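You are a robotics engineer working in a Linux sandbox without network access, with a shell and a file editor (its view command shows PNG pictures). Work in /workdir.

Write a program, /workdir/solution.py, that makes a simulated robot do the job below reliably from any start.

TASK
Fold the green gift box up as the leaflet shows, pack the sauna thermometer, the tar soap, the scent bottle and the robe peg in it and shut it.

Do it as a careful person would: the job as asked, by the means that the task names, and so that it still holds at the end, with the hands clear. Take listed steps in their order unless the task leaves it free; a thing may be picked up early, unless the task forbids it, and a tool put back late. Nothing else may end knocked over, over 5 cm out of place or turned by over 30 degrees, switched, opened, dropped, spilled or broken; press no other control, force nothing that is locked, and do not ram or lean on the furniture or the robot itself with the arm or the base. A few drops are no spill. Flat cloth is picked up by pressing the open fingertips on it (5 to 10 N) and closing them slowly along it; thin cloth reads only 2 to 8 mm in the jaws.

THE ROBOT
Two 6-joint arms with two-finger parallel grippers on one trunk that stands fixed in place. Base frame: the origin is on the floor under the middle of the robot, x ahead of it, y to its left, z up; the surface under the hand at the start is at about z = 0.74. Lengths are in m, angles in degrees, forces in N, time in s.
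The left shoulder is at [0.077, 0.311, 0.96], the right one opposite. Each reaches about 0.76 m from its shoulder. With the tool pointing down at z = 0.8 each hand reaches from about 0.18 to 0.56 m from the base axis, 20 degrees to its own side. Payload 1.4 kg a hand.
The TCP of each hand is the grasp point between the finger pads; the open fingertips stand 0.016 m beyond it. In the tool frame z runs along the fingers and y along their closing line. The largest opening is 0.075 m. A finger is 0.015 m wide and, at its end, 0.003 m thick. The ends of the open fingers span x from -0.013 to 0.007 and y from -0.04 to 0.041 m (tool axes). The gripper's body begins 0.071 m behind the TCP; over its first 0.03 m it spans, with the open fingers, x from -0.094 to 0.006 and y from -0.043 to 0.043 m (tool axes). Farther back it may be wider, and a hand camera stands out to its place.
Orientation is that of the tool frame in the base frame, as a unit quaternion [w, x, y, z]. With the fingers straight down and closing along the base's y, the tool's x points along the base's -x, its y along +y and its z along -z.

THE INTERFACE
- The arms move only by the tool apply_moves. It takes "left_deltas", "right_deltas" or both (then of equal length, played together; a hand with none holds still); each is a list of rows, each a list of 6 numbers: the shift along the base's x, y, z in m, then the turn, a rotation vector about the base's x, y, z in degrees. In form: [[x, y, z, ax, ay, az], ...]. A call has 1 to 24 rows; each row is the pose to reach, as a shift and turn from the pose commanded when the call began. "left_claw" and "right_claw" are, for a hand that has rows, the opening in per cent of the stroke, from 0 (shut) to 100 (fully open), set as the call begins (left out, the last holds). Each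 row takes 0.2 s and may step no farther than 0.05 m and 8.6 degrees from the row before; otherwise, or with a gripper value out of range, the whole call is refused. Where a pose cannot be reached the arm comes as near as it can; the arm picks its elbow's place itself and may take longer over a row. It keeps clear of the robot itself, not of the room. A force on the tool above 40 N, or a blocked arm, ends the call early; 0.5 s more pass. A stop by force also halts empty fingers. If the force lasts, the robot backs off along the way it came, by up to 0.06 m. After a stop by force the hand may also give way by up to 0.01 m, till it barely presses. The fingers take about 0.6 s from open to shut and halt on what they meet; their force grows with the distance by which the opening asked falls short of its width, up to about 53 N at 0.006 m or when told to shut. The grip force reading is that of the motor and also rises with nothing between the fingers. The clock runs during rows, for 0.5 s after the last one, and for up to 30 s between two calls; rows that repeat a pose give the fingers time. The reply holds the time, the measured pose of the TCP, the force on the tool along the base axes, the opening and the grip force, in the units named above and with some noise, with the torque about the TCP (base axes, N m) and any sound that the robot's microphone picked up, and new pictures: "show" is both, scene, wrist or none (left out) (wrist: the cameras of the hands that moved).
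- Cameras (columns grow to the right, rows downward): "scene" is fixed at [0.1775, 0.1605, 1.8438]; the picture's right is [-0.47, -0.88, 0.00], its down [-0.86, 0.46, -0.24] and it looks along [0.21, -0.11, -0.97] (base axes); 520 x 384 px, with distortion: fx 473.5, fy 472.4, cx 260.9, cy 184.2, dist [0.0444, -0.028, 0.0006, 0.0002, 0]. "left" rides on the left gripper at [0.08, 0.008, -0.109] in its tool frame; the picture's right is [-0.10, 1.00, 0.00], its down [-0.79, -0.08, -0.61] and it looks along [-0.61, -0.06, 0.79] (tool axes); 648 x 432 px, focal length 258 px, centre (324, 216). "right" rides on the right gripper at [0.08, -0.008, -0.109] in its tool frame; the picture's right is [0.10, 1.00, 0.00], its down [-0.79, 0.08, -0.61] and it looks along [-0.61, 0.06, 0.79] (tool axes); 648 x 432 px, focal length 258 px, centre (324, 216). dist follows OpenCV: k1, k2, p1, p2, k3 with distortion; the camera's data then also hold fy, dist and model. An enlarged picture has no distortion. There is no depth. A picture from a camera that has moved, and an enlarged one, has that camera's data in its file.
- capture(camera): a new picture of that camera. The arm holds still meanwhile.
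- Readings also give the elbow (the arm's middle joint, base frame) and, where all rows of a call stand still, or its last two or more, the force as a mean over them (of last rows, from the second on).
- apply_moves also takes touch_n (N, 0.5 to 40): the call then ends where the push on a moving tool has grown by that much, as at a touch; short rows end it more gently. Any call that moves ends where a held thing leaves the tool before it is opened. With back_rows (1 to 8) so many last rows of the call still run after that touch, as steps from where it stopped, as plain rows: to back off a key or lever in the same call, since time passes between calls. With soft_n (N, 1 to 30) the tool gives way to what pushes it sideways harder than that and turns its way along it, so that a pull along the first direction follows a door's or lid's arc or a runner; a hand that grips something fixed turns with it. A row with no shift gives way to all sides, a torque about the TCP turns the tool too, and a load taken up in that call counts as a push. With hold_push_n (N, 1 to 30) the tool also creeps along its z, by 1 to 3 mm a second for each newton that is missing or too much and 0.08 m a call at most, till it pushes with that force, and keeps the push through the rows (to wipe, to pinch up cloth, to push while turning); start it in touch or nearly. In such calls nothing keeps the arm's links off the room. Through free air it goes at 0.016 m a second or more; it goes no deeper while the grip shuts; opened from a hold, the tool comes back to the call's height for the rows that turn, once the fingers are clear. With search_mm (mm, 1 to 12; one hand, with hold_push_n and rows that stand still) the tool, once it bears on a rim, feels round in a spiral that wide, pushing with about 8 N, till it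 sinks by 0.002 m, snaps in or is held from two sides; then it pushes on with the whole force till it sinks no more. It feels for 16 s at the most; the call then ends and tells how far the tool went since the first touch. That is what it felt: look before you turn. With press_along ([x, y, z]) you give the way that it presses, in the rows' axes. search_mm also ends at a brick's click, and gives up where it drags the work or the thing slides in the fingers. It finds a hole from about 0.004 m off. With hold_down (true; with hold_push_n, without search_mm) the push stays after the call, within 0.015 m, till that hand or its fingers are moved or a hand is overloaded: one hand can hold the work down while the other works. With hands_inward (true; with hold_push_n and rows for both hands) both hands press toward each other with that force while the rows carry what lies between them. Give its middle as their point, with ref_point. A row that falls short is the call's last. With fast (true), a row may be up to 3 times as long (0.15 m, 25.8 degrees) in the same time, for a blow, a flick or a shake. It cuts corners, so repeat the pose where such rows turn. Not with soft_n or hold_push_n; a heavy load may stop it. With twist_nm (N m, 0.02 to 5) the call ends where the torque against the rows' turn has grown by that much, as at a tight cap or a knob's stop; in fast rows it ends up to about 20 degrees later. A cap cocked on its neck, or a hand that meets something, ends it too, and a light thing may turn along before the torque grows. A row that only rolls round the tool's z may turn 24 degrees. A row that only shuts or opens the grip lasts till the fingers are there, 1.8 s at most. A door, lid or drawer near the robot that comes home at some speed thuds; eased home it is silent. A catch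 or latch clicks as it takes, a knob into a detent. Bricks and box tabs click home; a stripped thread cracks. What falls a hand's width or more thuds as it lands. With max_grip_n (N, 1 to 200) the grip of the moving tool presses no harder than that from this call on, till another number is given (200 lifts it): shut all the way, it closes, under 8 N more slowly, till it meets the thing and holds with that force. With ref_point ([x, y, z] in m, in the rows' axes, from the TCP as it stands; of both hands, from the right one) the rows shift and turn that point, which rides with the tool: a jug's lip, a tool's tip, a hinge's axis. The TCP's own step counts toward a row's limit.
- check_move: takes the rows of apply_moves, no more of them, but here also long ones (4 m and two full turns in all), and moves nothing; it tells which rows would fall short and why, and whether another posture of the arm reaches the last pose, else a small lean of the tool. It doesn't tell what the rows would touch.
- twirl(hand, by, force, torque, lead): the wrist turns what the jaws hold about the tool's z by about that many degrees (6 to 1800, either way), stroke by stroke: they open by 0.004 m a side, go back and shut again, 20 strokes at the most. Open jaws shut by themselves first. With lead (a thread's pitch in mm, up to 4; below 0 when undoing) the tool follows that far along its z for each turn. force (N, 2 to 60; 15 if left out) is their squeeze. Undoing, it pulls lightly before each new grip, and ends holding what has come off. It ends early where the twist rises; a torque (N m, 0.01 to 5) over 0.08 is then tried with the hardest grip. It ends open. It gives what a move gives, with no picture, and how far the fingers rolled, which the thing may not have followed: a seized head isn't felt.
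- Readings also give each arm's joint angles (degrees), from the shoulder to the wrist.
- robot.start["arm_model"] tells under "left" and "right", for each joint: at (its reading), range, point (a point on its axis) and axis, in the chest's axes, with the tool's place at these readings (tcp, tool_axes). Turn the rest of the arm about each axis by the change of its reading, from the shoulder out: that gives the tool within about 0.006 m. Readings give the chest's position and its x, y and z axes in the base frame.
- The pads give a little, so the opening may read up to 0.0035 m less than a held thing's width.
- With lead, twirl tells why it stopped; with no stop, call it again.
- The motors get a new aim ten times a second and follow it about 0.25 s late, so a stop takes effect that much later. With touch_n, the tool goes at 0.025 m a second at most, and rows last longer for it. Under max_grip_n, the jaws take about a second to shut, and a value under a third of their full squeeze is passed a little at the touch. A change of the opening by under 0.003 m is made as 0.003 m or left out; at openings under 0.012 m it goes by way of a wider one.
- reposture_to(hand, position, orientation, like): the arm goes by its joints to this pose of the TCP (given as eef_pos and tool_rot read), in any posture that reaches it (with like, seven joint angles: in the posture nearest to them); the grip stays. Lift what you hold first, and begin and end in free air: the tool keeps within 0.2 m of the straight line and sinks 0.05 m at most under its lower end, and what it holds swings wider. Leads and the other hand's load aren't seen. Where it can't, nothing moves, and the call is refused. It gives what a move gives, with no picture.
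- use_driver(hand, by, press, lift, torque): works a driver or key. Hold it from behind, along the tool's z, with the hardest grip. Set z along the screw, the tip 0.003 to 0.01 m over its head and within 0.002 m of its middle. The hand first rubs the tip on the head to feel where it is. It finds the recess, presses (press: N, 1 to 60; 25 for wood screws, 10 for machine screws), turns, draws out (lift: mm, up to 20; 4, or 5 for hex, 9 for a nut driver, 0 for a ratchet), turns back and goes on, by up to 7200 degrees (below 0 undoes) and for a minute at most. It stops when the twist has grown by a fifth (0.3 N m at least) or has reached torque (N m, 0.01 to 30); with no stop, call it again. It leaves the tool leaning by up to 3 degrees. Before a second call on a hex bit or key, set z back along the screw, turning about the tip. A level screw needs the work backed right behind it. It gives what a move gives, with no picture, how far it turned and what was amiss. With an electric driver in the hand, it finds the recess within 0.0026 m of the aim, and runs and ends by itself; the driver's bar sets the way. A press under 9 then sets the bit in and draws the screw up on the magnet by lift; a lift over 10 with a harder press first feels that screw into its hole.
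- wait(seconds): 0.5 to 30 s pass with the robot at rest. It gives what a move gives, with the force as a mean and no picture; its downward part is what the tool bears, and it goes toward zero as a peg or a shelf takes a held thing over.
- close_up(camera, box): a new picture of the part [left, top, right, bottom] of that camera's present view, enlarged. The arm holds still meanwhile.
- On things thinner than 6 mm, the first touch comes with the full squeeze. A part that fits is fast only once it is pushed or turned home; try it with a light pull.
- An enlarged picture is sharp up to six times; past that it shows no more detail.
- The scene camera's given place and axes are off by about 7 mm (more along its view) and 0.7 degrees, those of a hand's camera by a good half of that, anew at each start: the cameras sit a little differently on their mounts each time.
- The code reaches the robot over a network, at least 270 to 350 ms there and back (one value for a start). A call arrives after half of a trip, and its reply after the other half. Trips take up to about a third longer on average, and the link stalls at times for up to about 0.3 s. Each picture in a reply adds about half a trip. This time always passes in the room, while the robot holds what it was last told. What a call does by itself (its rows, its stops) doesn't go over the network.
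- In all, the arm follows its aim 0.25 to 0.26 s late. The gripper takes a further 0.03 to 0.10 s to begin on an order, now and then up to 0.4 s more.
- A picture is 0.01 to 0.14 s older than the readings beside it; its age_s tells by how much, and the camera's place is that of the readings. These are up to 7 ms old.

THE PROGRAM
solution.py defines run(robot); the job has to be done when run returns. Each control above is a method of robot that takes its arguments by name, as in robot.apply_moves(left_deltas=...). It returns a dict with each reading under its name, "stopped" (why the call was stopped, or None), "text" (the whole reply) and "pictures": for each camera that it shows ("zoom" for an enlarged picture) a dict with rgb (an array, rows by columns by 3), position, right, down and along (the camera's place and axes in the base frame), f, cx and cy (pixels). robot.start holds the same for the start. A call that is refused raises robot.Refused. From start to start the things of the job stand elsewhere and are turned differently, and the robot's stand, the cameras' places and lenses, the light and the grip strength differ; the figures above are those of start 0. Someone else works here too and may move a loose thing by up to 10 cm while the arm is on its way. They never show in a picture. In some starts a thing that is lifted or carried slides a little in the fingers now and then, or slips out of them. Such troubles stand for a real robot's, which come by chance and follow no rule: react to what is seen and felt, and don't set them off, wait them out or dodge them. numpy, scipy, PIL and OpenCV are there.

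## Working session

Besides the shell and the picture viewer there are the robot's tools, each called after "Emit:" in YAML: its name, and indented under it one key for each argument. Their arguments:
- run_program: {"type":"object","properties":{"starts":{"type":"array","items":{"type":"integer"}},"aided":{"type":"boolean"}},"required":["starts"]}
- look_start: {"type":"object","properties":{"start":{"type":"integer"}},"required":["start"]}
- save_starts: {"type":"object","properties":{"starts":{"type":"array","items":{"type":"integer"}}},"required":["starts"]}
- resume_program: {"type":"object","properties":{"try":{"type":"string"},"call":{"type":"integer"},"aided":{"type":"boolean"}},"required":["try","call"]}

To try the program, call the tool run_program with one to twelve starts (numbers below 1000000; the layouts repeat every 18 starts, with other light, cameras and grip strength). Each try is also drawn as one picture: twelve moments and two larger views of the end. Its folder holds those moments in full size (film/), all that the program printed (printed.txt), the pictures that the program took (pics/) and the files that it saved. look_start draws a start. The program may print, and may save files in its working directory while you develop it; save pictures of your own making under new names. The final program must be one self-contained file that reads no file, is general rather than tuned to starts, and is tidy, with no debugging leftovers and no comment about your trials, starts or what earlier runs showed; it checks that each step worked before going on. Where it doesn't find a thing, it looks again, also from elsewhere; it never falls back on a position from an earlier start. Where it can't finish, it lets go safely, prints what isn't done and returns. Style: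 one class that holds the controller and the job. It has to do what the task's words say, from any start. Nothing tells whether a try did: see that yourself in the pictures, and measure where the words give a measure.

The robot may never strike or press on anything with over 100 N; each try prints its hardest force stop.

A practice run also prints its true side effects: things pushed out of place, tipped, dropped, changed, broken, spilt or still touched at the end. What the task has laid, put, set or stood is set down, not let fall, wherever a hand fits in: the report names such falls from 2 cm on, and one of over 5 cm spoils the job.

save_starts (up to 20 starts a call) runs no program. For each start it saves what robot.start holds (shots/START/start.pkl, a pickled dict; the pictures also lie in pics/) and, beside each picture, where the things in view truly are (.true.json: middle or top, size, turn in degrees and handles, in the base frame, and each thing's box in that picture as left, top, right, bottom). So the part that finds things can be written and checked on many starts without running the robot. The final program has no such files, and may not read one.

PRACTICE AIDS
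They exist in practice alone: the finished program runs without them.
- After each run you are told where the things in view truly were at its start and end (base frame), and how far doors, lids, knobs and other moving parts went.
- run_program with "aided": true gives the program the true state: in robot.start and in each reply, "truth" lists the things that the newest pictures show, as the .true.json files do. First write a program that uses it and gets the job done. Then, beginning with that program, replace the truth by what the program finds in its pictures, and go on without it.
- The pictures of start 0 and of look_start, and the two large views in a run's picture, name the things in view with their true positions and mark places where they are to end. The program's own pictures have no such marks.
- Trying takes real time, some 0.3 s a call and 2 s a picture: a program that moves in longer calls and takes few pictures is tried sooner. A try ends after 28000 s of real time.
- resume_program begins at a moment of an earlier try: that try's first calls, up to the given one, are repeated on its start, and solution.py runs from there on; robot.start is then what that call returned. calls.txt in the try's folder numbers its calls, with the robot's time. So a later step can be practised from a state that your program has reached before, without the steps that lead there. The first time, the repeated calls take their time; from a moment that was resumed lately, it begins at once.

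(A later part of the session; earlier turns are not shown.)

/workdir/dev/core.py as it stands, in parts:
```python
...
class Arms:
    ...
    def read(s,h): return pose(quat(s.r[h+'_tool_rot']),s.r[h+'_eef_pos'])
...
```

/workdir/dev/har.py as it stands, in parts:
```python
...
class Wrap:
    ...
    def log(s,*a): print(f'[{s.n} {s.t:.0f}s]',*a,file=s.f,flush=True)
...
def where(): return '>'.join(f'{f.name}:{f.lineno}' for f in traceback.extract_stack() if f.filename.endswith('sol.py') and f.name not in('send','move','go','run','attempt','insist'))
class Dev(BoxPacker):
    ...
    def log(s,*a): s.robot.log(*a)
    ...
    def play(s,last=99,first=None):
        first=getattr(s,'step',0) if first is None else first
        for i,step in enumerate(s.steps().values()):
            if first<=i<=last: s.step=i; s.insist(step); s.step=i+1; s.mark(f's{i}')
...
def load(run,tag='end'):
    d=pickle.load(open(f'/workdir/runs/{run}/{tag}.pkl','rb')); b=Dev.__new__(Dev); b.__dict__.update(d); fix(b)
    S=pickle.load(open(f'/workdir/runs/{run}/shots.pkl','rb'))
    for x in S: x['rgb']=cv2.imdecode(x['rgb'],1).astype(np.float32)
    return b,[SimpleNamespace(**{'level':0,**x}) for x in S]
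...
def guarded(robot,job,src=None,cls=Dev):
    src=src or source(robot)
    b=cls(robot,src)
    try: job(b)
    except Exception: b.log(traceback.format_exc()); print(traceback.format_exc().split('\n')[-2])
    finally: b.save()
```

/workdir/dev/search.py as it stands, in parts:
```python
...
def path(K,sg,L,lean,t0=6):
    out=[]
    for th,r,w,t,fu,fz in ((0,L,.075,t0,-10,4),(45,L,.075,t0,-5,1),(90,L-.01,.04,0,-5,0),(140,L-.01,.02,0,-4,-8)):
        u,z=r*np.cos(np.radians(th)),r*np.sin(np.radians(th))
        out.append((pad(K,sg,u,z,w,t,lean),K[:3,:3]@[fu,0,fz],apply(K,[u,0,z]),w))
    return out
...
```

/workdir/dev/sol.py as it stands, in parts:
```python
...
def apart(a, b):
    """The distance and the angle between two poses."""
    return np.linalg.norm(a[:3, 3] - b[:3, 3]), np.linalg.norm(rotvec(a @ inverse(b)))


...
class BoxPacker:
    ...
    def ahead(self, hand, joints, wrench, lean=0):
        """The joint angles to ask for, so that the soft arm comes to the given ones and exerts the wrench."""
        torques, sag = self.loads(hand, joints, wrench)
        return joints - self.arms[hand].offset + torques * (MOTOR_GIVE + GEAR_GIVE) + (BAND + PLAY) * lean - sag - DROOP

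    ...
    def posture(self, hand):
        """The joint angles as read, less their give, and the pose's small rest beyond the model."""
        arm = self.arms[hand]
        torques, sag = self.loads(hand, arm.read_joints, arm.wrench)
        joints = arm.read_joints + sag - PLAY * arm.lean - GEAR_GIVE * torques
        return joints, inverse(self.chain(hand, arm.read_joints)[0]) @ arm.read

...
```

```bash
cd /workdir; cat src/50_fold.py
```

```text
    # ------------------------------------------------------------------ folding the outer panels

    def crease(self, name, along=0, finger=1, lean=0):
        """A crease on the table as a hand works at it: x points out over the flat panel and z up.

        finger is 1 if the finger on the tool's +y is the outer one; lean is about the closing line.
        """
        panel = PANELS[name]
        out = np.cross(Z, panel.axis)
        frame = pose(np.stack([out, np.cross(Z, out), Z], 1), panel.pivot * [1, 1, 0] + np.abs(panel.axis) * along)
        rim = PANELS['inner wall' if name == 'wall top' else name].outline
        return SimpleNamespace(frame=self.box @ frame, finger=finger, lean=lean,
                               length=(rim @ out[:2]).max() - panel.pivot @ out)

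    @staticmethod
    def pad(crease, side, out, up, width, roll, force=(0, 0), torque=0):
        """An aim that puts the outer (side 1) or inner (side -1) fingertip at a spot by a crease."""
        turn = rotation(Y * roll) @ rotation(X * crease.lean) @ np.stack([Y * crease.finger, X * crease.finger, -Z], 1)
        spot = [out, 0, up + .007 * abs(sincos(crease.lean)[0])]
        frame = crease.frame @ pose(turn, spot) @ shift(0, -side * crease.finger * width / 2, 0)
        return pushing(frame, crease.frame[:3, ::2] @ force, apply(crease.frame, spot), -crease.frame[:3, 1] * torque)

    def nip(self, name, hand, *where, inset=.018, press=22, roll=-26):
        """Lifts a flat panel's edge: one finger presses inside the crease and the hand rolls over it."""
        crease = self.crease(name, *where)
        span = inset + crease.length
        opening = min(STROKE, span + .008)

        def aim(width, roll, force=0, torque=0, up=CARD):
            return self.pad(crease, -1, -inset, up, width, roll, (-2 * (torque > 0), -force), torque)

        self.approach({hand: aim(opening, -5)[0]}, {hand: opening})
        self.go(hand, aim(opening, 2.5, up=.008), aim(opening, 2.5), aim(opening, 2.5, press))
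        self.go(hand, aim(span + .001, 3, press), jaw=span - .016, grip=7, hold=1)
        self.go(hand, aim(span, 3, press), grip=10.5)
        width = self.arms[hand].width
        self.go(hand, aim(width, 3, press), aim(width, -2, press, .2), aim(width - .001, roll / 2, press - 1, .3),
                aim(width - .003, roll, press - 5, .3), grip=16, step=.03, turn=7, ramp=9)
        self.go(hand, aim(STROKE, -8, 8), aim(STROKE, -5, up=.008), aim(STROKE, -5, up=.07),
                jaw=STROKE, grip=200, step=.02, turn=8)
        self.angles[name] = 12

    def holding(self, recipe):
        return tool(apply(self.box, [*recipe.spot, CARD]), *recipe.hold)

    def hold_down(self, hand, spot, force):
        self.go(hand, lifted(spot, .005), spot, pushing(spot, -Z * force), step=.02)

    def lift_off(self, hand):
        spot = self.goal(hand)
        self.go(hand, spot, lifted(spot, .08), step=.025, ramp=8)

    def sweep(self, name, end):
        """Sweeps a raised panel over to an angle with the outer finger, while the other hand holds the box."""
        recipe, start = EDGES[name], max(10, self.angles[name])
        hand, crease = recipe.sweep[0], self.crease(name, *recipe.sweep[1:])
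        spot, depth = self.holding(recipe), min(.012, crease.length * sincos(start)[0])
        fresh = start < 45
        opening = STROKE if fresh else .03

        def step(aims, jaw=None, force=recipe.force, **options):
            holds = [pushing(spot, -Z * force - .4 * wrench[:3] * [1, 1, 0]) for _, wrench in aims]
            self.move({hand: aims, OTHER[hand]: holds}, jaw and {hand: jaw}, **{'step': .01, 'ramp': 3, **options})

        def edge(angle, force, gap=0, below=depth):
            sin, cos = sincos(angle)
            return self.pad(crease, 1, crease.length * cos + gap, crease.length * sin - below, opening,
                            recipe.rolls[0], force)

        def arc(angle, push, below):
            sin, cos = sincos(angle)
            return edge(angle, (-push * cos - 4 * sin, 4 * cos - push * sin), 0, max(depth, below))

        def face(angle, force):
            sin, cos = sincos(angle)
            radius = crease.length - .01
            return self.pad(crease, 1, radius * cos + CARD / 2 * sin, radius * sin + CARD / 2 * (1 - cos), .03,
                            np.interp(angle, (90, 150), (0, recipe.rolls[1])), (-force * sin, force * cos))

        self.approach({hand: edge(start, (0, 0), .008)[0], OTHER[hand]: spot}, {hand: opening, OTHER[hand]: 0})
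        self.hold_down(OTHER[hand], spot, recipe.force)
        step([edge(start, (0, 0), .008, depth - .002), edge(start, (0, -1), .007)]
             + [edge(start, (-push, -1)) for push in ((3, 6.5) if fresh else (1,))], step=.015)
        stops = (15, 8, 0), (25, 6.5, 0), (35, 4, .004), (50, 2.5, .008), (65, 1, .01), (80, 0, .01)
        rise = [arc(*stop) for stop in stops if stop[0] > start + 3]
        for aims, ramp in ((rise[:2], 1.5), (rise[2:], 3)):
            if aims:
                step(aims, ramp=ramp)
        angle, force = max(80, start), min(5 if fresh else 2.5, recipe.push)
        for _ in range(7):
            ahead = min(end, angle + 38)
            step([face((angle + ahead) / 2, force), face(ahead, force if ahead < end else max(force, recipe.push))],
                 jaw=.03, force=recipe.force * (.75 if ahead < 125 else .5))
            out, _, up = apply(inverse(crease.frame) @ self.tip(hand), Y * crease.finger * self.arms[hand].width / 2)
            angle = heading([out, up - .007 * abs(sincos(crease.lean)[0])]) % 360
            if ahead == end and angle > end - 12:
                break
            force = np.clip(force + (ahead - angle) * .09, 3, 12)
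        self.wait(3)
        self.angles[name] = np.interp(end, *SPRING_BACK)
        self.angles.update({ear: -40 for ear in EARS if PANELS[ear].parent == name})
        back = [face(angle, 0) for angle in np.linspace(end - 15, self.angles[name] - 20, 4)]
        step(back + [pushing(self.raised(hand, shift(*crease.frame[:3, 0] * .006) @ back[-1][0], .08), np.zeros(3))],
             force=.4 * recipe.force, step=.015, ramp=6)
        self.lift_off(OTHER[hand])

    def fold_edge(self, name):
        """Folds an outer panel so far over that it springs back to where it should rest."""
        recipe = EDGES[name]
        low, wish = recipe.rest
        end = np.interp(wish, *SPRING_BACK[::-1])
        self.loose = [name] + [other for other, panel in PANELS.items() if panel.parent == name]

        def fold():
            nonlocal end
            self.place_box(recipe.station)
            if self.angles[name] < 20:
                self.nip(name, *recipe.nip)
                self.observe()
            elif self.angles[name] > wish - 30:
                end = min(172, end + 4)
            if self.angles[name] > 4:
                self.sweep(name, end)

        self.achieve(f'the {name} is not folded up', fold, lambda: self.angles[name] >= low, tries=8)

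    # ------------------------------------------------------------------ the ears and the front wall

    def steadying(self, hand):
        """Where a hand holds the blank down while the other works at the far end of the floor."""
        return self.over_box([0, .185, CARD]) if hand == R else self.over_box([0, -.16, CARD], -90, 20, -90)

    def at_ear(self, name, angle, force=0, gap=.006):
        """An aim for the shut fingertips on the outer face of an ear that is folded by an angle."""
        panel, postures = PANELS[name], np.transpose(EARS[name][1])
        frame = panel_frames({panel.parent: 90, name: angle})[name]
        spot = np.copysign([.1015 + np.interp(angle, (0, 70), (.012, .03)),
                            abs(panel.pivot[1]) + np.interp(angle, (10, 70), (.05, .038))], panel.outline[0])
        turns = (np.interp(angle, postures[0], values) for values in postures[1:])
        return pushing(self.over_box(apply(frame, [*spot, -gap]), *turns), (self.box @ frame)[:3, 2] * force)

    def fold_ear(self, name):
        """Pushes an ear round with the shut fingertips, while the other hand holds the blank."""
        hand, aim = EARS[name][0], partial(self.at_ear, name)
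        start, spot = min(self.angles[name] - 3, -45) if self.angles[name] < 40 else 0, self.steadying(OTHER[hand])
        self.approach({hand: aim(start, 0, .022)[0], OTHER[hand]: spot}, {hand: 0, OTHER[hand]: STROKE})
        self.hold_down(OTHER[hand], spot, 15)
        self.go(hand, aim(start, 0, .022), *map(aim, np.linspace(start, 0, 4)))
        self.go(hand, *(aim(angle, .7) for angle in (*range(15, 166, 15), 170)), step=.012)
        self.wait(2)
        self.go(hand, aim(140), lifted(aim(130)[0], .04))
        self.lift_off(OTHER[hand])
        self.angles[name] = 92

    def nudge(self, name):
        """Pushes a side upright, where the friction in its crease holds it."""
        sign, inward = np.sign(PANELS[name].pivot[0]), 1 if self.angles[name] < 90 else -1

        def aim(gap, force=0):
            out = .048 * sincos(90 + 3 * inward)[1] + (.006 + gap) * inward
            spot = [sign * (.1015 + out), .05 if inward > 0 else .02, .038]
            return pushing(self.over_box(spot, 70, 10 - 10 * sign, 70), self.box[:3, 0] * -sign * inward * force)

        self.approach({R: aim(.025)[0], L: self.steadying(L)}, {R: 0, L: STROKE})
        self.hold_down(L, self.steadying(L), 15)
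        self.go(R, aim(.025), aim(.012), aim(0, 1.5), step=.01, hold=1)
        self.go(R, aim(.02), lifted(aim(.02)[0], .04))
        self.lift_off(L)
        self.angles[name] = 90

    def fold_ears(self, end):
        """Folds in the two ears of the far or the near side, and sets that side upright."""
        def fold(name):
            self.place_box(end + ' ears')
            self.fold_ear(name)

        self.loose = [*SIDES_UP, *EARS]
        for name in (end + ' front ear', end + ' back ear'):
            self.achieve(f'the {name} is not folded in', partial(fold, name), lambda: self.angles[name] > 78)
        self.achieve(None, partial(self.nudge, end + ' side'), lambda: 86 < self.angles[end + ' side'] < 92.6, tries=3)

    def at_front(self, side, out, up, width, roll, force=(0, 0)):
        """An aim for the left hand's outer or inner fingertip by the front crease; lengths are in mm."""
        return self.pad(self.crease('front wall'), side, out / 1000, up / 1000, width / 1000, roll, force)

    def go_front(self, *aims, jaw=None, **options):
        """Moves the left hand at the front wall, where it does no harm if the card slips in the fingers."""
        step, hold = partial(self.go, L, *aims, jaw=jaw and jaw / 1000), (self.goal(R), self.arms[R].wrench)
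        options = {'step': .012, 'ramp': 3, **options}
        try:
            step(**options)
        except RuntimeError as trouble:
            if 'left the tool' not in str(trouble):
                raise
            self.anchor(L)
            self.anchor(R)
            self.go(R, hold)
            step(**options)

    def front_spot(self, name, y):
        """How far a spot on the front panels is from the front crease, in mm, and its angle from the table."""
        _, y, z = apply(panel_frames(self.angles)[name], [0, y, 0]) - PANELS['front wall'].pivot * [1, 1, 0]
        return 1000 * np.hypot(y, z), heading([-y, z])

    def hook_front(self, radius, start, end):
        """Gets the outer finger under a spot of the front panels and lifts it round the front crease."""
        def aim(angle, push, lift, gap=0):
            sin, cos = sincos(angle)
            below = np.clip(radius * sin - 2.5, 0, 10)
            roll = np.interp(angle, (20, 90), (36, 28))
            return self.at_front(1, radius * cos - below * .65 * cos + 2 * sin + gap, radius * sin - below, 75, roll,
                                 (-push * cos - lift * sin, lift * cos - push * sin))

        lift, low = 230 / radius, -1 if start < 10 else 0
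        self.approach({L: aim(start, 0, 0, 16)[0], R: self.floor_hold()}, {L: STROKE, R: 0})
        self.hold_down(R, self.floor_hold(), 20)
        self.go_front(aim(start, 0, 0, 16), aim(start, 0, low, 12), aim(start, 3, low), aim(start, 4, 1))
        self.go_front(*(aim(angle, np.interp(angle, (10, 50), (3.5, 0)), lift)
                        for angle in np.linspace(start, end, 8)[1:]))
        return aim

    def floor_hold(self):
        return self.over_box([0, .045, CARD], 0, 28, 90)

    def over_front(self, angle, width, roll=0, force=6, radius=33):
        """An aim for the inner fingertip on the inner wall, when that is rolled over by an angle."""
        (sin, cos), (top_sin, top_cos) = sincos(angle), sincos(min(90, .72 * angle))
        out, up = 1.5 * cos - 6.7 * top_sin - radius * sin, 49.6 + 6.7 * top_cos + radius * cos + 1.5 * sin
        return self.at_front(-1, out, up, width, roll, (-force * cos, -force * sin))

    def lift_front(self):
        """Gives the flat front wall its first fold."""
        self.nip('wall top', L, .022, inset=.016, press=24, roll=-30)
        self.observe()
        radius, start = self.front_spot('inner wall', -.183)
        aim = self.hook_front(radius, max(3.5, start), 70)
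        self.go_front(aim(55, 0, 1), aim(40, 0, 0), aim(25, 0, 0, 12), lifted(aim(25, 0, 0, 18)[0], .07), step=.02)
        self.lift_off(R)
        self.angles.update(zip(FRONT, (27, 10, 2)))

    def raise_front(self):
        """Raises the front wall by the inner wall's end and gets the fingers either side of its top."""
        def arc(angle, push, gap=0):
            sin, cos = sincos(angle)
            return self.at_front(-1, radius * cos + 3.5 + gap, radius * sin - min(17, angle / 3), 0, 20,
                                 (-push, push * cos / 3))

        radius, start = self.front_spot('inner wall', -.183)
        self.approach({L: arc(start, 0, 15)[0], R: self.floor_hold()}, {L: 0, R: 0})
        self.hold_down(R, self.floor_hold(), 20)
        self.go_front(arc(start, 0, 15), arc(start, 1),
                      *(arc(angle, 3) for angle in np.linspace(start, 80 + start - self.angles['front wall'], 7)[1:]))
        self.go_front(self.over_front(max(25, self.curl() + 10), 0, 15, 4, 28))
        self.go_front(self.over_front(60, 46, 15, 5, 30), jaw=46, step=.02)
        for angle, roll in ((75, 22), (90, 16)):
            self.go_front(self.over_front(angle, 46, roll), jaw=46, grip=20)

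    def raise_curled_front(self):
        """Raises a front wall whose top is already curled, and reaches over the inner wall's end."""
        self.hook_front(*self.front_spot('wall top', -.131), 90)
        steep = np.interp(self.curl(), (30, 90), (74, 32))
        for up, width, roll in ((41, 75, steep), (41, 64, steep), (41, 54, steep), (41, 44, steep), (36, 44, 24)):
            self.go_front(self.at_front(1, 2, up, width, roll, (-3, 0)), jaw=width, grip=20)

    def curl(self):
        return self.angles['wall top'] + self.angles['inner wall']

    def astride(self, roll, press=0, up=22):
        return self.at_front(0, -3.5, up, 0, roll, (0, -press))

    def roll_front(self):
        """Rolls the inner wall down over the ears and draws it down till its tabs click into their slots."""
        step, astride, clicks, curl = self.go_front, self.astride, self.clicks, self.curl()
        self.angles.update(zip(FRONT, (50, 45, 30)))
        for angle, width, roll in ((105, 43, 10), (120, 41, 4), (135, 35, 0), (150, 27, 0)):
            step(self.over_front(angle, width, roll, np.clip((angle - curl) / 13, 0, 6)), jaw=width)
            if self.tip(L)[2, 3] > self.goal(L)[2, 3] + .014:
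                raise RuntimeError('the inner wall is caught')
        step(self.over_front(165, 18, 0, 4), jaw=18, hold=1)
        step(self.at_front(-1, -16, 17, 18, 0), jaw=0, grip=200, hold=8)
        if self.arms[L].width < .007:
            raise RuntimeError('the rolled wall is not in the fingers')
        for _ in range(5):
            locked = self.clicks > clicks + 1
            step(astride(12), jaw=0, hold=2)
            step(astride(0, 6), hold=1)
            step(astride(-12, 12), hold=2)
            step(astride(-8, 4), astride(0), astride(6), jaw=16, hold=1)
            if locked:
                break
        step(astride(0), jaw=24, hold=1)
        step(astride(0, 0, 65))
        self.lift_off(R)
        if self.clicks > clicks:
            self.angles.update(dict.fromkeys(FRONT, 90))

    def press_front(self):
        """Presses the rolled wall home and its top level, with the fingertips across it."""
        top = self.over_box([0, -.078, .051], -90)
        self.approach({L: top}, {L: 0})
        self.go(L, lifted(top, .005), pushing(top, -5 * Z), pushing(top, -21 * Z), ramp=3, hold=3)
        self.go(L, top, lifted(top, .03))

    def fold_front(self):
        """Raises the front wall and rolls its inner wall over the ears till it is locked."""
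        def stands():
            return self.angles['front wall'] > 72

        def act():
            self.loose = FRONT
            self.place_box('near ears')
            if stands():
                self.press_front()
                self.loose = ['front wall']
                self.angles.update(dict.fromkeys(FRONT, 90))
            elif self.front_spot('inner wall', -.183)[1] < 20:
                self.lift_front()
            elif self.curl() < 28:
                self.raise_front()
                self.roll_front()
            else:
                self.raise_curled_front()
                self.roll_front()

        self.loose = FRONT
        self.achieve('the front wall is not locked', act, lambda: stands() and self.loose != FRONT, tries=12)
```

```bash
cd /workdir; W=260 tools/wl 130_start330 125 175; cat runs/130_start330/printed.txt | head -20; ls runs/130_start330/pics | sed -n 1,200p | tr '\n' ' '
```

```text
126 316s] seen 0.377,0.030,185 e-1,0,0.1 
129 slid40 b[1 0] l[1 -3 -1]w0F8 r[2 0 -1]w0F8
130 slid43 b[13 1] l[7 -2 -1]w0F6 r[6 0 -1]w0F6
131 slid46 b[6 0] l[0 1 2]w0F1 r[1 0 1]w0F4
134 332s] seen 0.365,0.028,185 e-1,0,0.0 
137 nip:97 b[1 0] l[5 -2 -3]w74F24
138 nip:98 b[-2 0] l[1 -2 -3]w67F20
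139 nip:99 b[-2 -1] l[1 -2 -3]w64F21
140 nip:01 b[17 -2] l[49 -27 3]w60F7
141 nip:03 b[17 -2] l[-9 0 59]w75F5
144 355s] seen 0.349,0.029,188 e-2,1,-0.1 
147 360s] seen 0.349,0.029,188 e-3,1,-0.1 
150 slid40 b[3 -1] l[-4 -3 53]w0F3 r[0 1 -1]w0F5
151 slid43 b[2 0] l[-30 7 51]w0F3 r[5 -1 -1]w0F5
152 slid46 b[21 -2] l[-10 -2 60]w0F2 r[0 1 0]w0F3
155 377s] seen 0.349,0.029,188 e-2,0,-0.1 
158 slid40 b[2 0] l[-4 -3 52]w0F2 r[0 -1 -1]w0F6
159 slid43 b[1 0] l[-30 7 52]w0F4 r[5 -2 -1]w0F5
160 slid46 b[20 -1] l[-9 -2 60]w0F3 r[-1 -2 0]w0F2
163 394s] seen 0.350,0.028,189 e-1,0,0.0 
166 slid40 b[1 0] l[-5 -2 52]w0F1 r[-1 -1 -1]w0F5
167 slid43 b[1 0] l[-31 6 52]w0F5 r[3 -2 -1]w0F5
168 slid46 b[20 -1] l[-9 -3 61]w0F2 r[0 0 -3]w0F2
171 411s] seen 0.350,0.028,189 e-1,0,-0.0 
174 slid40 b[1 0] l[-3 -2 52]w0F2 r[0 1 -1]w0F5
175 slid43 b[1 0] l[-30 7 52]w0F4 r[4 0 -1]w0F5
sol.Unfinished: the far side is not folded up
000_left.json 000_left.png 000_right.json 000_right.png 000_scene.json 000_scene.png 002_left.json 002_left.png 003_right.json 003_right.png 006_left.json 006_left.png 007_right.json 007_right.png 009_left.json 009_left.png 011_right.json 011_right.png 013_left.json 013_left.png 014_right.json 014_right.png 017_left.json 017_left.png 018_right.json 018_right.png 023_zoom.json 023_zoom.png 026_left.json 026_left.png 030_left.json 030_left.png 034_left.json 034_left.png 036_left.json 036_left.png 039_left.json 039_left.png 042_left.json 042_left.png 044_left.json 044_left.png 047_left.json 047_left.png 050_left.json 050_left.png 054_left.json 054_left.png 058_zoom.json 058_zoom.png 060_right.json 060_right.png 063_right.json 063_right.png 065_right.json 065_right.png 068_right.json 068_right.png 072_right.json 072_right.png 074_right.json 074_right.png 077_right.json 077_right.png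 079_right.json 079_right.png 082_right.json 082_right.png 084_right.json 084_right.png 088_right.json 088_right.png 090_right.json 090_right.png 092_right.json 092_right.png 095_right.json 095_right.png 100_right.json 100_right.png 107_right.json 107_right.png 110_left.json 110_left.png 112_left.json 112_left.png 118_left.json 118_left.png 125_left.json 125_left.png 127_left.json 127_left.png 129_left.json 129_left.png 135_left.json 135_left.png 142_left.json 142_left.png 144_left.json 144_left.png 145_right.json 145_right.png 148_left.json 148_left.png 153_left.json 153_left.png 154_right.json 154_right.png 157_left.json 157_left.png 162_left.json 162_left.png 163_right.json 163_right.png 166_left.json 166_left.png 173_left.json 173_left.png 174_right.json 174_right.png 177_left.json 177_left.png 178_right.json 178_right.png 180_left.json 180_left.png 185_left.json 185_left.png 186_right.json 186_right.png 189_left.json 189_left.png 194_left.json 194_left.png 195_right.json 195_right.png 197_left.json 197_left.png 203_left.json 203_left.png 204_right.json 204_right.png 206_left.json 206_left.png 212_left.json 212_left.png 213_right.json 213_right.png 215_left.json 215_left.png 220_left.json 220_left.png 221_right.json 221_right.png 224_left.json 224_left.png 229_left.json 229_left.png 230_right.json 230_right.png 232_left.json 232_left.png 238_left.json 238_left.png 239_right.json 239_right.png 241_left.json 241_left.png 246_left.json 246_left.png 247_right.json 247_right.png 250_left.json 250_left.png 257_left.json 257_left.png 258_right.json 258_right.png 260_left.json 260_left.png 261_right.json 261_right.png 264_left.json 264_left.png 269_left.json 269_left.png 270_right.json 270_right.png 272_left.json 272_left.png 278_left.json 278_left.png 279_right.json 279_right.png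 281_left.json 281_left.png 286_left.json 286_left.png 287_right.json 287_right.png 
```

```bash
cd /workdir; cat > solution.py <<'E'
import sys; sys.path.insert(0,'/workdir/dev')
from har import *
class D(Dev):
    def send(s,paths,options):
        try: super().send(paths,options)
        finally:
            if 135<=s.robot.n<=143 and L in paths:
                a=s.arms[L]
                s.log('RAW',s.reply['text'])
                s.log('asked',a.asked[:3,3],'read',a.read[:3,3],'ang',apart(a.asked,a.read),'j',a.read_joints,'cmdj',s.ahead(L,a.joints,a.wrench,a.lean),'lim',a.limits.T)
                s.log('rows',np.array(options.get('left_deltas')))
            if s.robot.n>143: raise Exception('stop')
def run(robot): guarded(robot,lambda b:b.play(3),cls=D)
E
sed -n 115,120p runs/130_start330/calls.txt
```

```text
115 289.6 s capture
116 296.1 s apply_moves
117 296.4 s capture
118 297.0 s capture
119 302.4 s apply_moves
120 302.8 s capture
```

Emit:
resume_program:
  try: "130_start330"
  call: 118
  aided: true

```text
start 330: the program ran to its end; ended at 362 s after 27 calls; force stops 0; side effects: none; picture: runs/131_start330/film.png
truly, at the start (base frame, m): green gift box middle [0.339, 0.028, 0.741], turned -161.0 degrees; sauna thermometer middle [0.472, 0.338, 0.752], turned 115.0 degrees; green gift box inside top [0.339, 0.026, 0.743], turned -161.0 degrees; tar soap middle [0.53, 0.205, 0.752], turned -64.0 degrees; scent bottle middle [0.543, -0.381, 0.752], turned 51.0 degrees; robe peg middle [0.35, -0.356, 0.755], turned -102.0 degrees; green gift box right lid wing middle [0.298, -0.208, 0.741], turned to 0.0 degrees (shut 90.0, open 0.0); green gift box right back ear middle [0.255, -0.113, 0.741], turned to 0.0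 degrees (shut 90.0, open 0.0); green gift box front wall middle [0.304, 0.128, 0.741], turned to -0.0 degrees (shut 90.0, open 0.0); green gift box right front ear middle [0.185, 0.088, 0.741], turned to -0.0 degrees (shut 90.0, open 0.0); green gift box wall top middle [0.295, 0.154, 0.741], turned to -0.0 degrees (shut 90.0, open 0.0); green gift box right side middle [0.22, -0.013, 0.741], turned to 0.0 degrees (shut 90.0, open 0.0); green gift box inner wall middle [0.286, 0.179, 0.741], turned to -0.0 degrees (shut 90.0, open 0.0); green gift box lid middle [0.406, -0.167, 0.741], turned to 0.0 degrees (shut 90.0, open 0.0); green gift box back wall middle [0.373, -0.072, 0.741], turned to -0.0 degrees (shut 90.0, open 0.0); green gift box lid flap middle [0.438, -0.258, 0.741], turned to 0.0 degrees (shut 90.0, open 0.0)
truly, at the end (base frame, m): green gift box middle [0.367, 0.029, 0.741], turned -175.0 degrees; sauna thermometer middle [0.362, 0.576, 0.752], turned -137.0 degrees; green gift box inside top [0.367, 0.027, 0.743], turned -175.0 degrees; tar soap middle [0.344, 0.418, 0.752], turned 24.0 degrees; robe peg middle [0.316, -0.414, 0.755], turned -104.0 degrees; green gift box left side middle [0.491, 0.04, 0.746], turned to 11.0 degrees (shut 90.0, open 0.0); green gift box left front ear middle [0.482, 0.147, 0.746], turned to 0.0 degrees (shut 90.0, open 0.0); green gift box back wall middle [0.376, -0.076, 0.742], turned to 0.0 degrees (shut 90.0, open 0.0); green gift box right side middle [0.241, 0.018, 0.742], turned to 0.0 degrees (shut 90.0, open 0.0); green gift box right back ear middle [0.251, -0.087, 0.742], turned to 0.0 degrees (shut 90.0, open 0.0); green gift box front wall middle [0.357, 0.134, 0.742], turned to 0.0 degrees (shut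 90.0, open 0.0); green gift box left back ear middle [0.5, -0.065, 0.746], turned to 0.0 degrees (shut 90.0, open 0.0); green gift box wall top middle [0.355, 0.162, 0.742], turned to -0.1 degrees (shut 90.0, open 0.0); green gift box right front ear middle [0.232, 0.125, 0.742], turned to 0.0 degrees (shut 90.0, open 0.0); green gift box inner wall middle [0.352, 0.188, 0.742], turned to 0.1 degrees (shut 90.0, open 0.0); leaflet middle [0.686, 0.112, 0.873], turned -90.0 degrees
truly, parts that move: green gift box right lid wing turns from 90 (shut) to 0 (open) degrees: 0 at the start, 0 to 0.1 on the way, 0.1 at the end; green gift box right back ear turns from 90 (shut) to 0 (open) degrees: 0 at the start, 0 to 0 on the way, 0 at the end; green gift box front wall turns from 90 (shut) to 0 (open) degrees: -0 at the start, -0 to 0.1 on the way, 0 at the end; green gift box right front ear turns from 90 (shut) to 0 (open) degrees: -0 at the start, -0 to -0 on the way, 0 at the end; green gift box wall top turns from 90 (shut) to 0 (open) degrees: -0 at the start, -0.1 to -0 on the way, -0.1 at the end; green gift box right side turns from 90 (shut) to 0 (open) degrees: 0 at the start, 0 to 0 on the way, 0 at the end; green gift box inner wall turns from 90 (shut) to 0 (open) degrees: -0 at the start, -0 to 0.2 on the way, 0.1 at the end; green gift box lid turns from 90 (shut) to 0 (open) degrees: 0 at the start, 0 to 0 on the way, -0 at the end
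Exception: stop
```

```bash
cd /workdir; cut -c1-300 runs/131_start330/log.txt | grep -v "^right_\|^chest" | sed -n 1,230p
```

```text
[121 305s] ~ slid40  b[2 -1] l[1 -2 0]w0F8 r[1 -1 -1]w0F6
[122 309s] ~ slid43  b[-35 9] l[-1 -2 -1]w0F8 r[5 -2 -1]w0F5
[123 311s] ~ slid46  b[-9 0] l[0 -1 1]w0F4 r[1 -1 0]w0F2
[126 315s] seen 0.378,0.030,184 e-1,0,0.1 
[129 324s] ~ slid40  b[1 0] l[1 -3 -1]w0F8 r[2 0 -1]w0F7
[130 326s] ~ slid43  b[13 0] l[8 -3 -1]w0F7 r[4 0 -1]w0F5
[131 328s] ~ slid46  b[4 0] l[0 1 2]w0F3 r[1 0 2]w0F3
[134 332s] seen 0.367,0.028,185 e-1,0,-0.1 
[135 338s] RAW t: 338.2
left_eef_pos: [0.4825, 0.0781, 0.832]
left_tool_rot: [0.036, 0.682, 0.729, 0.044]
left_contact_force: [0.5, -0.4, 1.7]
left_ft_torque: [0.04, 0.04, 0.04]
left_grip_width: 0.0742
left_finger_force: 0.1
left_joint angles: [33.4, 53.7, 0.0, 60.5, 60.8, 94.2, -52.9]
left_elbow: [0.2542, 0.172, 1.1159]
left joints allow a turn about the tool's z of: [60.0, -180.0]
right joints allow a turn about the tool's z of: [150.0, -100.0]
[135 338s] asked [0.4797 0.079  0.8231] read [0.4825 0.0781 0.832 ] ang (np.float64(0.009383706428096179), np.float64(1.1602888167449272)) j [ 33.4  53.7  60.5  60.8  94.2 -52.9] cmdj [ 33.5721  54.517   61.1106  60.4439  94.469  -53.2885] lim [[-148.  -88.   30.  -88.    2. -118.]
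 [ 173.  118.  175.   88.  178.  118.]]
[135 338s] rows [[-0.      0.     -0.      0.001  -0.0033  0.0017]
 [ 0.0097 -0.0049 -0.0133  1.025   0.8831 -0.6438]
 [ 0.0197 -0.0106 -0.017   0.9325  0.3348 -1.2882]
 [ 0.0296 -0.0162 -0.021   0.8457 -0.2145 -1.9306]
 [ 0.0389 -0.0214 -0.0252  0.8283 -0.6628 -2.5719]
 [ 0.0476 -0.0263 -0.0296  0.8879 -0.9941 -3.2131]
 [ 0.0561 -0.031  -0.0344  0.9508 -1.3251 -3.8532]
 [ 0.0644 -0.0357 -0.0394  1.0177 -1.6548 -4.4921]
 [ 0.0726 -0.0402 -0.0447  1.088  -1.9841 -5.1298]
 [ 0.0805 -0.0447 -0.0503  1.1616 -2.313  -5.7663]
 [ 0.0882 -0.049  -0.0562  1.2385 -2.6418 -6.4016]
 [ 0.0958 -0.0532 -0.0623  1.3188 -2.9701 -7.0358]
 [ 0.1031 -0.0573 -0.0686  1.4025 -3.298  -7.6688]
 [ 0.1102 -0.0613 -0.0752  1.4897 -3.6251 -8.3005]
 [ 0.117  -0.0651 -0.082   1.5802 -3.9518 -8.931 ]
 [ 0.1236 -0.0687 -0.089   1.6742 -4.278  -9.5603]
 [ 0.1197 -0.0661 -0.1131  2.1467 -3.4181 -9.5914]
 [ 0.1197 -0.0661 -0.1131  2.1467 -3.4181 -9.5914]]
[137 342s] ~ nip:97  b[1 0] l[5 -2 -3]w74F25
[137 342s] RAW t: 341.8
left_eef_pos: [0.4831, 0.0791, 0.756]
left_tool_rot: [-0.013, 0.679, 0.734, -0.004]
left_contact_force: [-11.0, 4.0, 22.2]
left_ft_torque: [-0.14, -0.69, -0.08]
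left_grip_width: 0.0736
left_finger_force: 0.1
left_joint angles: [31.8, 68.0, 0.0, 50.4, 63.3, 89.8, -53.9]
left_elbow: [0.285, 0.161, 1.059]
left joints allow a turn about the tool's z of: [60.0, -180.0]
[137 342s] asked [0.4782 0.0815 0.6845] read [0.4831 0.0791 0.756 ] ang (np.float64(0.07167554672715755), np.float64(2.4267184734616127)) j [ 31.8  68.   50.4  63.3  89.8 -53.9] cmdj [ 31.1131  75.079   52.7749  54.3781  87.6386 -55.1388] lim [[-148.  -88.   30.  -88.    2. -118.]
 [ 173.  118.  175.   88.  178.  118.]]
[137 342s] rows [[ 0.0026  0.0005 -0.0094 -1.1119  1.87    0.482 ]
 [ 0.0033  0.0028 -0.022  -1.12    3.5448  0.7501]
 [ 0.0038  0.0029 -0.0347 -1.2282  5.0608  0.7618]
 [ 0.0042  0.0029 -0.0474 -1.3373  6.5758  0.7735]
 [ 0.0046  0.0029 -0.0602 -1.4458  8.0922  0.7855]
 [ 0.0058  0.0023 -0.0675 -1.6691  7.7275  0.766 ]
 [ 0.0048  0.0018 -0.0854 -1.8602  8.0131  0.6986]
 [ 0.0033  0.0017 -0.1032 -2.0517  8.2984  0.6319]
 [ 0.0011  0.002  -0.1209 -2.2436  8.5835  0.566 ]
 [-0.0015  0.0025 -0.1385 -2.4359  8.8683  0.5009]]
[138 343s] ~ nip:98  b[-1 -1] l[1 -2 -3]w66F21
[138 343s] RAW t: 343.0
left_eef_pos: [0.4826, 0.0788, 0.7565]
left_tool_rot: [-0.011, 0.679, 0.734, -0.005]
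left_contact_force: [3.4, -3.3, 20.5]
left_ft_torque: [0.08, 0.55, 0.04]
left_grip_width: 0.0664
left_finger_force: 4.3
left_joint angles: [31.8, 67.5, 0.0, 51.2, 62.7, 89.7, -53.9]
left_elbow: [0.2839, 0.1609, 1.0611]
left joints allow a turn about the tool's z of: [60.0, -180.0]
[138 343s] asked [0.4756 0.0782 0.6927] read [0.4826 0.0788 0.7565] ang (np.float64(0.06418627262537756), np.float64(2.6923770612960762)) j [ 31.8  67.5  51.2  62.7  89.7 -53.9] cmdj [ 31.4469  73.4818  54.0212  54.5263  87.1979 -54.8565] lim [[-148.  -88.   30.  -88.    2. -118.]
 [ 173.  118.  175.   88.  178.  118.]]
[138 343s] rows [[-0.0026 -0.0033  0.0082 -0.466   0.0609 -0.0357]
 [-0.0026 -0.0033  0.0082 -0.466   0.0609 -0.0357]]
[139 344s] ~ nip:99  b[-2 0] l[1 -2 -3]w64F19
[139 344s] RAW t: 344.1
left_eef_pos: [0.4819, 0.0787, 0.7565]
left_tool_rot: [-0.011, 0.679, 0.734, -0.006]
left_contact_force: [-6.1, 1.7, 17.5]
left_ft_torque: [0.02, 0.38, -0.02]
left_grip_width: 0.0643
left_finger_force: 6.6
left_joint angles: [31.8, 67.3, 0.0, 51.4, 62.7, 89.5, -53.8]
left_elbow: [0.2838, 0.161, 1.062]
left joints allow a turn about the tool's z of: [60.0, -180.0]
[139 344s] asked [0.4766 0.0766 0.6969] read [0.4819 0.0787 0.7565] ang (np.float64(0.05990704578364173), np.float64(2.5405571513565914)) j [ 31.8  67.3  51.4  62.7  89.5 -53.8] cmdj [ 31.534   72.8198  54.3051  54.4443  87.1598 -54.76  ] lim [[-148.  -88.   30.  -88.    2. -118.]
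 [ 173.  118.  175.   88.  178.  118.]]
[139 344s] rows [[ 0.001  -0.0016  0.0042 -0.2679 -0.3698  0.0105]]
[140 347s] ~ nip:01 fs=11 b[-1 0] l[1 1 -3]w51F14
[140 347s] RAW t: 346.7
left_eef_pos: [0.4635, 0.0748, 0.7706]
left_tool_rot: [0.157, 0.66, 0.716, 0.165]
left_contact_force: [4.2, 0.2, 13.5]
left_ft_torque: [0.0, 0.28, -0.09]
left_grip_width: 0.0512
left_finger_force: 0.1
left_joint angles: [39.4, 45.5, 0.0, 96.4, 18.4, 107.7, -49.0]
left_elbow: [0.2211, 0.1679, 1.1448]
left joints allow a turn about the tool's z of: [70.0, -170.0]
[140 347s] asked [0.4104 0.0924 0.7205] read [0.4635 0.0748 0.7706] ang (np.float64(0.07509335883090937), np.float64(12.239894654265361)) j [ 39.4  45.5  96.4  18.4 107.7 -49. ] cmdj [ 39.9398  49.3292  99.8334  22.246  102.0147 -46.6753] lim [[-148.  -88.   30.  -88.    2. -118.]
 [ 173.  118.  175.   88.  178.  118.]]
[140 347s] rows [[ -0.0021  -0.0009   0.0005  -0.0182   0.1195   0.0225]
 [ -0.0269   0.0031   0.0042   2.2846  -0.5228   0.796 ]
 [ -0.0401   0.0071   0.0093   3.1535  -3.4679   1.1461]
 [ -0.0514   0.0109   0.0129   3.9641  -6.7308   1.2815]
 [ -0.061    0.014    0.0188   4.749  -11.449    1.0884]
 [ -0.0662   0.0158   0.0236   5.3484 -17.0672   0.6503]]
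[141 349s] ~ nip:03  b[-1 0] l[0 0 0]w75F3
[141 349s] RAW t: 349.3
left_eef_pos: [0.4832, 0.0806, 0.8344]
left_tool_rot: [0.034, 0.68, 0.731, 0.041]
left_contact_force: [-2.1, 2.0, -1.8]
left_ft_torque: [0.0, -0.04, -0.01]
left_grip_width: 0.075
left_finger_force: 0.0
left_joint angles: [33.0, 53.7, 0.0, 59.8, 61.8, 93.9, -53.0]
left_elbow: [0.2549, 0.1729, 1.1162]
left joints allow a turn about the tool's z of: [60.0, -180.0]
[141 349s] asked [0.4856 0.0797 0.8442] read [0.4832 0.0806 0.8344] ang (np.float64(0.010125675076377922), np.float64(1.2442200108398411)) j [ 33.   53.7  59.8  61.8  93.9 -53. ] cmdj [ 32.7543  52.561   59.6282  62.0006  93.4279 -53.3058] lim [[-148.  -88.   30.  -88.    2. -118.]
 [ 173.  118.  175.   88.  178.  118.]]
[141 349s] rows [[ 0.0205 -0.001   0.0004 -0.7276  3.8055 -0.0192]
 [ 0.0417 -0.0058  0.0099 -1.8365  5.9204  0.001 ]
 [ 0.0609 -0.0091  0.0185 -2.7743  8.609  -0.1201]
 [ 0.0676 -0.0104  0.0328 -2.9257  8.673  -0.2364]
 [ 0.0725 -0.011   0.0472 -3.0356  9.0356 -0.3114]
 [ 0.0769 -0.0138  0.0772 -4.0143  7.5012 -0.4301]
 [ 0.0764 -0.0135  0.0927 -4.0133  7.5031 -0.4288]
 [ 0.0758 -0.0131  0.1082 -4.0133  7.5031 -0.4288]
 [ 0.0752 -0.0127  0.1237 -4.0133  7.5031 -0.4288]]
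[142 354s] RAW t: 354.1
left_eef_pos: [0.3532, 0.1476, 0.929]
left_tool_rot: [0.005, 0.612, 0.791, 0.007]
left_contact_force: [3.5, -1.6, 0.9]
left_mean force: [3.61, -2.05, 0.7]
left_ft_torque: [0.04, -0.03, -0.05]
left_grip_width: 0.0
left_finger_force: 42.2
left_joint angles: [33.0, 19.9, 0.0, 92.8, 66.7, 90.7, -42.5]
left_elbow: [0.152, 0.24, 1.208]
left joints allow a turn about the tool's z of: [70.0, -170.0]
right joints allow a turn about the tool's z of: [190.0, -50.0]
[142 354s] asked [0.3521 0.1486 0.9317] read [0.3532 0.1476 0.929 ] ang (np.float64(0.0030802326812654447), np.float64(0.5954999936907314)) j [ 33.   19.9  92.8  66.7  90.7 -42.5] cmdj [ 32.7279  19.2805  92.8936  67.0205  90.3675 -42.2867] lim [[-148.  -88.   30.  -88.    2. -118.]
 [ 173.  118.  175.   88.  178.  118.]]
[142 354s] rows [[-0.0006  0.0004  0.0167 -0.0004 -0.001  -0.0006]
 [-0.0123  0.0063  0.0193  0.3313  1.1585  1.5851]
 [-0.0196  0.01    0.026   0.24    1.4944  2.2382]
 [-0.0272  0.0138  0.0324  0.1525  1.8306  2.8926]
 [-0.0351  0.0178  0.0386  0.0689  2.1672  3.5484]
 [-0.0431  0.0219  0.0446 -0.0108  2.5041  4.2056]
 [-0.0514  0.0261  0.0502 -0.0866  2.8412  4.8642]
 [-0.0599  0.0305  0.0556 -0.1587  3.1782  5.524 ]
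 [-0.0685  0.035   0.0607 -0.227   3.5154  6.1851]
 [-0.0773  0.0395  0.0654 -0.2915  3.8527  6.8475]
 [-0.0863  0.0442  0.0699 -0.3516  4.1909  7.5114]
 [-0.0955  0.049   0.0741 -0.4078  4.5291  8.1765]
 [-0.1048  0.0538  0.0779 -0.4601  4.8674  8.8429]
 [-0.1143  0.0588  0.0815 -0.5087  5.2054  9.5105]
 [-0.1238  0.0638  0.0847 -0.5535  5.5435 10.1793]
 [-0.1335  0.0689  0.0875 -0.5944  5.8815 10.8494]
 [-0.1335  0.0689  0.0875 -0.5944  5.8815 10.8494]
 [-0.1335  0.0689  0.0875 -0.5944  5.8815 10.8494]
 [-0.1335  0.0689  0.0875 -0.5944  5.8815 10.8494]]
[144 354s] seen 0.369,0.028,185 e-1,1,-0.1 fs=11
[145 362s] Traceback (most recent call last):
  File "/workdir/dev/har.py", line 137, in guarded
    try: job(b)
         ~~~^^^
  File "solution.py", line 13, in <lambda>
    def run(robot): guarded(robot,lambda b:b.play(3),cls=D)
                                           ~~~~~~^^^
  File "/workdir/dev/har.py", line 112, in play
    if first<=i<=last: s.step=i; s.insist(step); s.step=i+1; s.mark(f's{i}')
                                 ~~~~~~~~^^^^^^
  File "/workdir/dev/sol.py", line 1901, in insist
    if not any(self.attempt(act) for _ in range(3)):
           ~~~^^^^^^^^^^^^^^^^^^^^^^^^^^^^^^^^^^^^^
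  File "/workdir/dev/sol.py", line 1901, in <genexpr>
    if not any(self.attempt(act) for _ in range(3)):
               ~~~~~~~~~~~~^^^^^
  File "/workdir/dev/sol.py", line 1892, in attempt
    act()
    ~~~^^
  File "/workdir/dev/sol.py", line 1589, in fold_edge
    self.achieve(f'the {name} is not folded up', fold, lambda: self.angles[name] >= low, tries=8)
    ~~~~~~~~~~~~^^^^^^^^^^^^^^^^^^^^^^^^^^^^^^^^^^^^^^^^^^^^^^^^^^^^^^^^^^^^^^^^^^^^^^^^^^^^^^^^^
  File "/workdir/dev/sol.py", line 1909, in achieve
    self.attempt(act)
    ~~~~~~~~~~~~^^^^^
  File "/workdir/dev/sol.py", line 1892, in attempt
    act()
    ~~~^^
  File "/workdir/dev/sol.py", line 1587, in fold
    self.sweep(name, end)
    ~~~~~~~~~~^^^^^^^^^^^
  File "/workdir/dev/sol.py", line 1544, in sweep
    self.approach({hand: edge(start, (0, 0), .008)[0], OTHER[hand]: spot}, {hand: opening, OTHER[hand]: 0})
    ~~~~~~~~~~~~~^^^^^^^^^^^^^^^^^^^^^^^^^^^^^^^^^^^^^^^^^^^^^^^^^^^^^^^^^^^^^^^^^^^^^^^^^^^^^^^^^^^^^^^^^^
  File "/workdir/dev/sol.py", line 1282, in approach
    self.travel({hand: self.raised(hand, aims[hand], height) if hand in aims else self.rest(hand)
    ~~~~~~~~~~~^^^^^^^^^^^^^^^^^^^^^^^^^^^^^^^^^^^^^^^^^^^^^^^^^^^^^^^^^^^^^^^^^^^^^^^^^^^^^^^^^^
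                 for hand in SIDE}, jaws, hold=1)
                 ^^^^^^^^^^^^^^^^^^^^^^^^^^^^^^^^
  File "/workdir/dev/sol.py", line 665, in travel
    self.move(routes, jaws, **{'grip': 200, 'step': .04, 'turn': 7.5, 'by_joints': True, **options})
    ~~~~~~~~~^^^^^^^^^^^^^^^^^^^^^^^^^^^^^^^^^^^^^^^^^^^^^^^^^^^^^^^^^^^^^^^^^^^^^^^^^^^^^^^^^^^^^^^
  File "/workdir/dev/sol.py", line 591, in move
    self.send({hand: path[1:] + path[-1:] * hold for hand, path in paths.items()}, options)
    ~~~~~~~~~^^^^^^^^^^^^^^^^^^^^^^^^^^^^^^^^^^^^^^^^^^^^^^^^^^^^^^^^^^^^^^^^^^^^^^^^^^^^^^
  File "solution.py", line 12, in send
    if s.robot.n>143: raise Exception('stop')
                      ^^^^^^^^^^^^^^^^^^^^^^^
Exception: stop

[145 362s] MARK end
```

```bash
cd /workdir; cat > /tmp/a.py <<'E'
import sys; sys.path.insert(0,'/workdir/dev')
from har import *
b,S=load('130_start330')
for h in (L,R):
    a=b.arms[h]; print(h,'asked',a.asked[:3,3],'read',a.read[:3,3],apart(a.asked,a.read),'j',a.read_joints,'want',a.joints-a.offset)
print(b.reply['text'])
for x in S:
    if 130<=x.n<=170 and x.hand==L: print(x.n,x.where[-60:],'dq',x.dq,'post',x.posture[0],'tip-goal',(x.tip-x.goal)[:3,3],apart(x.tip,x.goal))
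E
python3 /tmp/a.py; sed -n '/\[140 /,/\[150 /p' runs/130_start330/log.txt | cut -c1-400; grep -n "TEXT" runs/130_start330/log.txt | head
```

```text
left asked [0.2854 0.1335 0.9294] read [0.2936 0.1365 0.9923] (np.float64(0.06353322308195018), np.float64(3.059478813788447)) j [ 40.5  11.5  89.5  79.2  93.2 -24.6] want [ 40.1051  11.4378 104.0834  63.974   90.8871 -25.8268]
right asked [ 0.3782 -0.1875  0.9231] read [ 0.3791 -0.1887  0.9219] (np.float64(0.0019123222466671725), np.float64(0.24696792584982427)) j [ 25.2  19.1  95.2  66.4  87.8 -69.8] want [ 25.1336  18.2378  95.6334  67.0511  88.3491 -68.9999]
t: 1596.2
left_eef_pos: [0.2936, 0.1365, 0.9923]
left_tool_rot: [0.003, 0.538, 0.842, 0.028]
left_contact_force: [2.6, -1.4, 0.5]
left_mean force: [2.95, -2.13, 1.26]
left_ft_torque: [0.01, -0.01, -0.05]
left_grip_width: 0.0
left_finger_force: 44.6
left_joint angles: [40.5, 11.5, 0.0, 89.5, 79.2, 93.2, -24.6]
left_elbow: [0.115, 0.2531, 1.219]
right_eef_pos: [0.3791, -0.1887, 0.9219]
right_tool_rot: [-0.002, 0.737, -0.675, -0.02]
right_contact_force: [-0.8, 0.4, -0.2]
right_mean force: [-0.92, -0.03, -0.08]
right_ft_torque: [0.01, 0.03, -0.02]
right_grip_width: 0.0
right_finger_force: 30.0
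right_joint angles: [25.2, 19.1, 0.0, 95.2, 66.4, 87.8, -69.8]
right_elbow: [0.156, -0.255, 1.209]
left joints allow a turn about the tool's z of: [90.0, -150.0]
right joints allow a turn about the tool's z of: [200.0, -40.0]
chest position: [0.0, -0.0, 0.96]
chest axes: [[1.0, 0.0, 0.0], [0.0, 1.0, 0.0], [0.0, 0.0, 1.0]]
133 1580>place_box:1276>achieve:1911><genexpr>:1901>observe:1061 dq [-0.1508 -0.2576  0.0408 -0.0095  0.1638 -0.2471] post [ 32.55    20.66    91.64    66.9673  91.0513 -43.75  ] tip-goal [0.0007 0.0012 0.0012] (np.float64(0.0017885685369483798), np.float64(0.2097592332095541))
136 achieve:1909>fold:1582>nip:1496>approach:1284>check_box:1044 dq [ 0.0636 -0.164   0.0916 -0.1568  0.1729 -0.1479] post [ 33.35    53.14    61.56    60.6166  94.13   -52.85  ] tip-goal [ 0.0007 -0.0001  0.0008] (np.float64(0.0010518132994359907), np.float64(0.30323200360779834))
143 xpr>:1901>fold_edge:1589>achieve:1909>fold:1583>observe:1061 dq [  0.1605   0.3603 -14.1159  13.6452   2.3825   1.1504] post [ 33.4421  20.36    78.76    80.2637  93.27   -41.45  ] tip-goal [0.0071 0.0024 0.0606] (np.float64(0.061058005450717906), np.float64(2.5777867395492624))
146 1901>fold_edge:1589>achieve:1911><genexpr>:1901>observe:1061 dq [  0.294    0.2753 -13.9396  13.6329   2.2828   1.124 ] post [ 35.25    16.86    83.56    79.0437  93.17   -36.95  ] tip-goal [0.0079 0.0008 0.0607] (np.float64(0.061225814515641276), np.float64(2.405520545804427))
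149 shift_box:1265>slide_blank:1239>approach:1284>check_box:1044 dq [ -0.038   -2.8422 -10.2092  15.1615   1.5823   0.9002] post [ 24.85    20.64   102.26    58.7024  92.4699   3.45  ] tip-goal [0.0059 0.0024 0.0582] (np.float64(0.05853685367776216), np.float64(2.8784467047583715))
154 1580>place_box:1276>achieve:1911><genexpr>:1901>observe:1061 dq [  0.4382   0.667  -14.8729  13.9794   1.8824   1.0062] post [ 33.25    21.36    77.04    80.8673  92.7699 -42.25  ] tip-goal [ 0.0073 -0.0015  0.0621] (np.float64(0.06253513452930239), np.float64(1.9543401812386734))
157 shift_box:1265>slide_blank:1239>approach:1284>check_box:1044 dq [  0.0984  -3.2013 -10.5233  15.4419   1.6823   0.9838] post [ 25.05    20.14   102.16    58.9096  92.5699   3.65  ] tip-goal [0.007  0.0014 0.061 ] (np.float64(0.06141232595971773), np.float64(2.4852871098620004))
162 1580>place_box:1276>achieve:1911><genexpr>:1901>observe:1061 dq [  0.0358   0.8721 -14.48    13.5779   1.8824   0.7983] post [ 32.85    21.56    77.44    80.4637  92.7699 -42.45  ] tip-goal [0.0085 0.0008 0.0594] (np.float64(0.05998780246242242), np.float64(2.0462380349600915))
165 shift_box:1265>slide_blank:1239>approach:1284>check_box:1044 dq [  0.0001  -3.0424 -10.3609  15.1206   1.6823   1.083 ] post [ 25.05    20.34   102.26    58.6096  92.5699   3.95  ] tip-goal [0.0071 0.0019 0.0597] (np.float64(0.06013816579133201), np.float64(2.5785532553793673))
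170 1580>place_box:1276>achieve:1911><genexpr>:1901>observe:1061 dq [  0.1335   0.9675 -14.9736  13.7796   1.9824   0.886 ] post [ 32.95    21.66    76.94    80.6673  92.8699 -42.35  ] tip-goal [0.0093 0.0001 0.0609] (np.float64(0.06157134926598334), np.float64(2.0413191929547945))
[140 348s] ~ nip:01  b[17 -2] l[49 -27 3]w60F7
[141 351s] ~ nip:03  b[17 -2] l[-9 0 59]w75F5
[144 355s] seen 0.349,0.029,188 e-2,1,-0.1 
[147 360s] seen 0.349,0.029,188 e-3,1,-0.1 
[150 368s] ~ slid40  b[3 -1] l[-4 -3 53]w0F3 r[0 1 -1]w0F5
```

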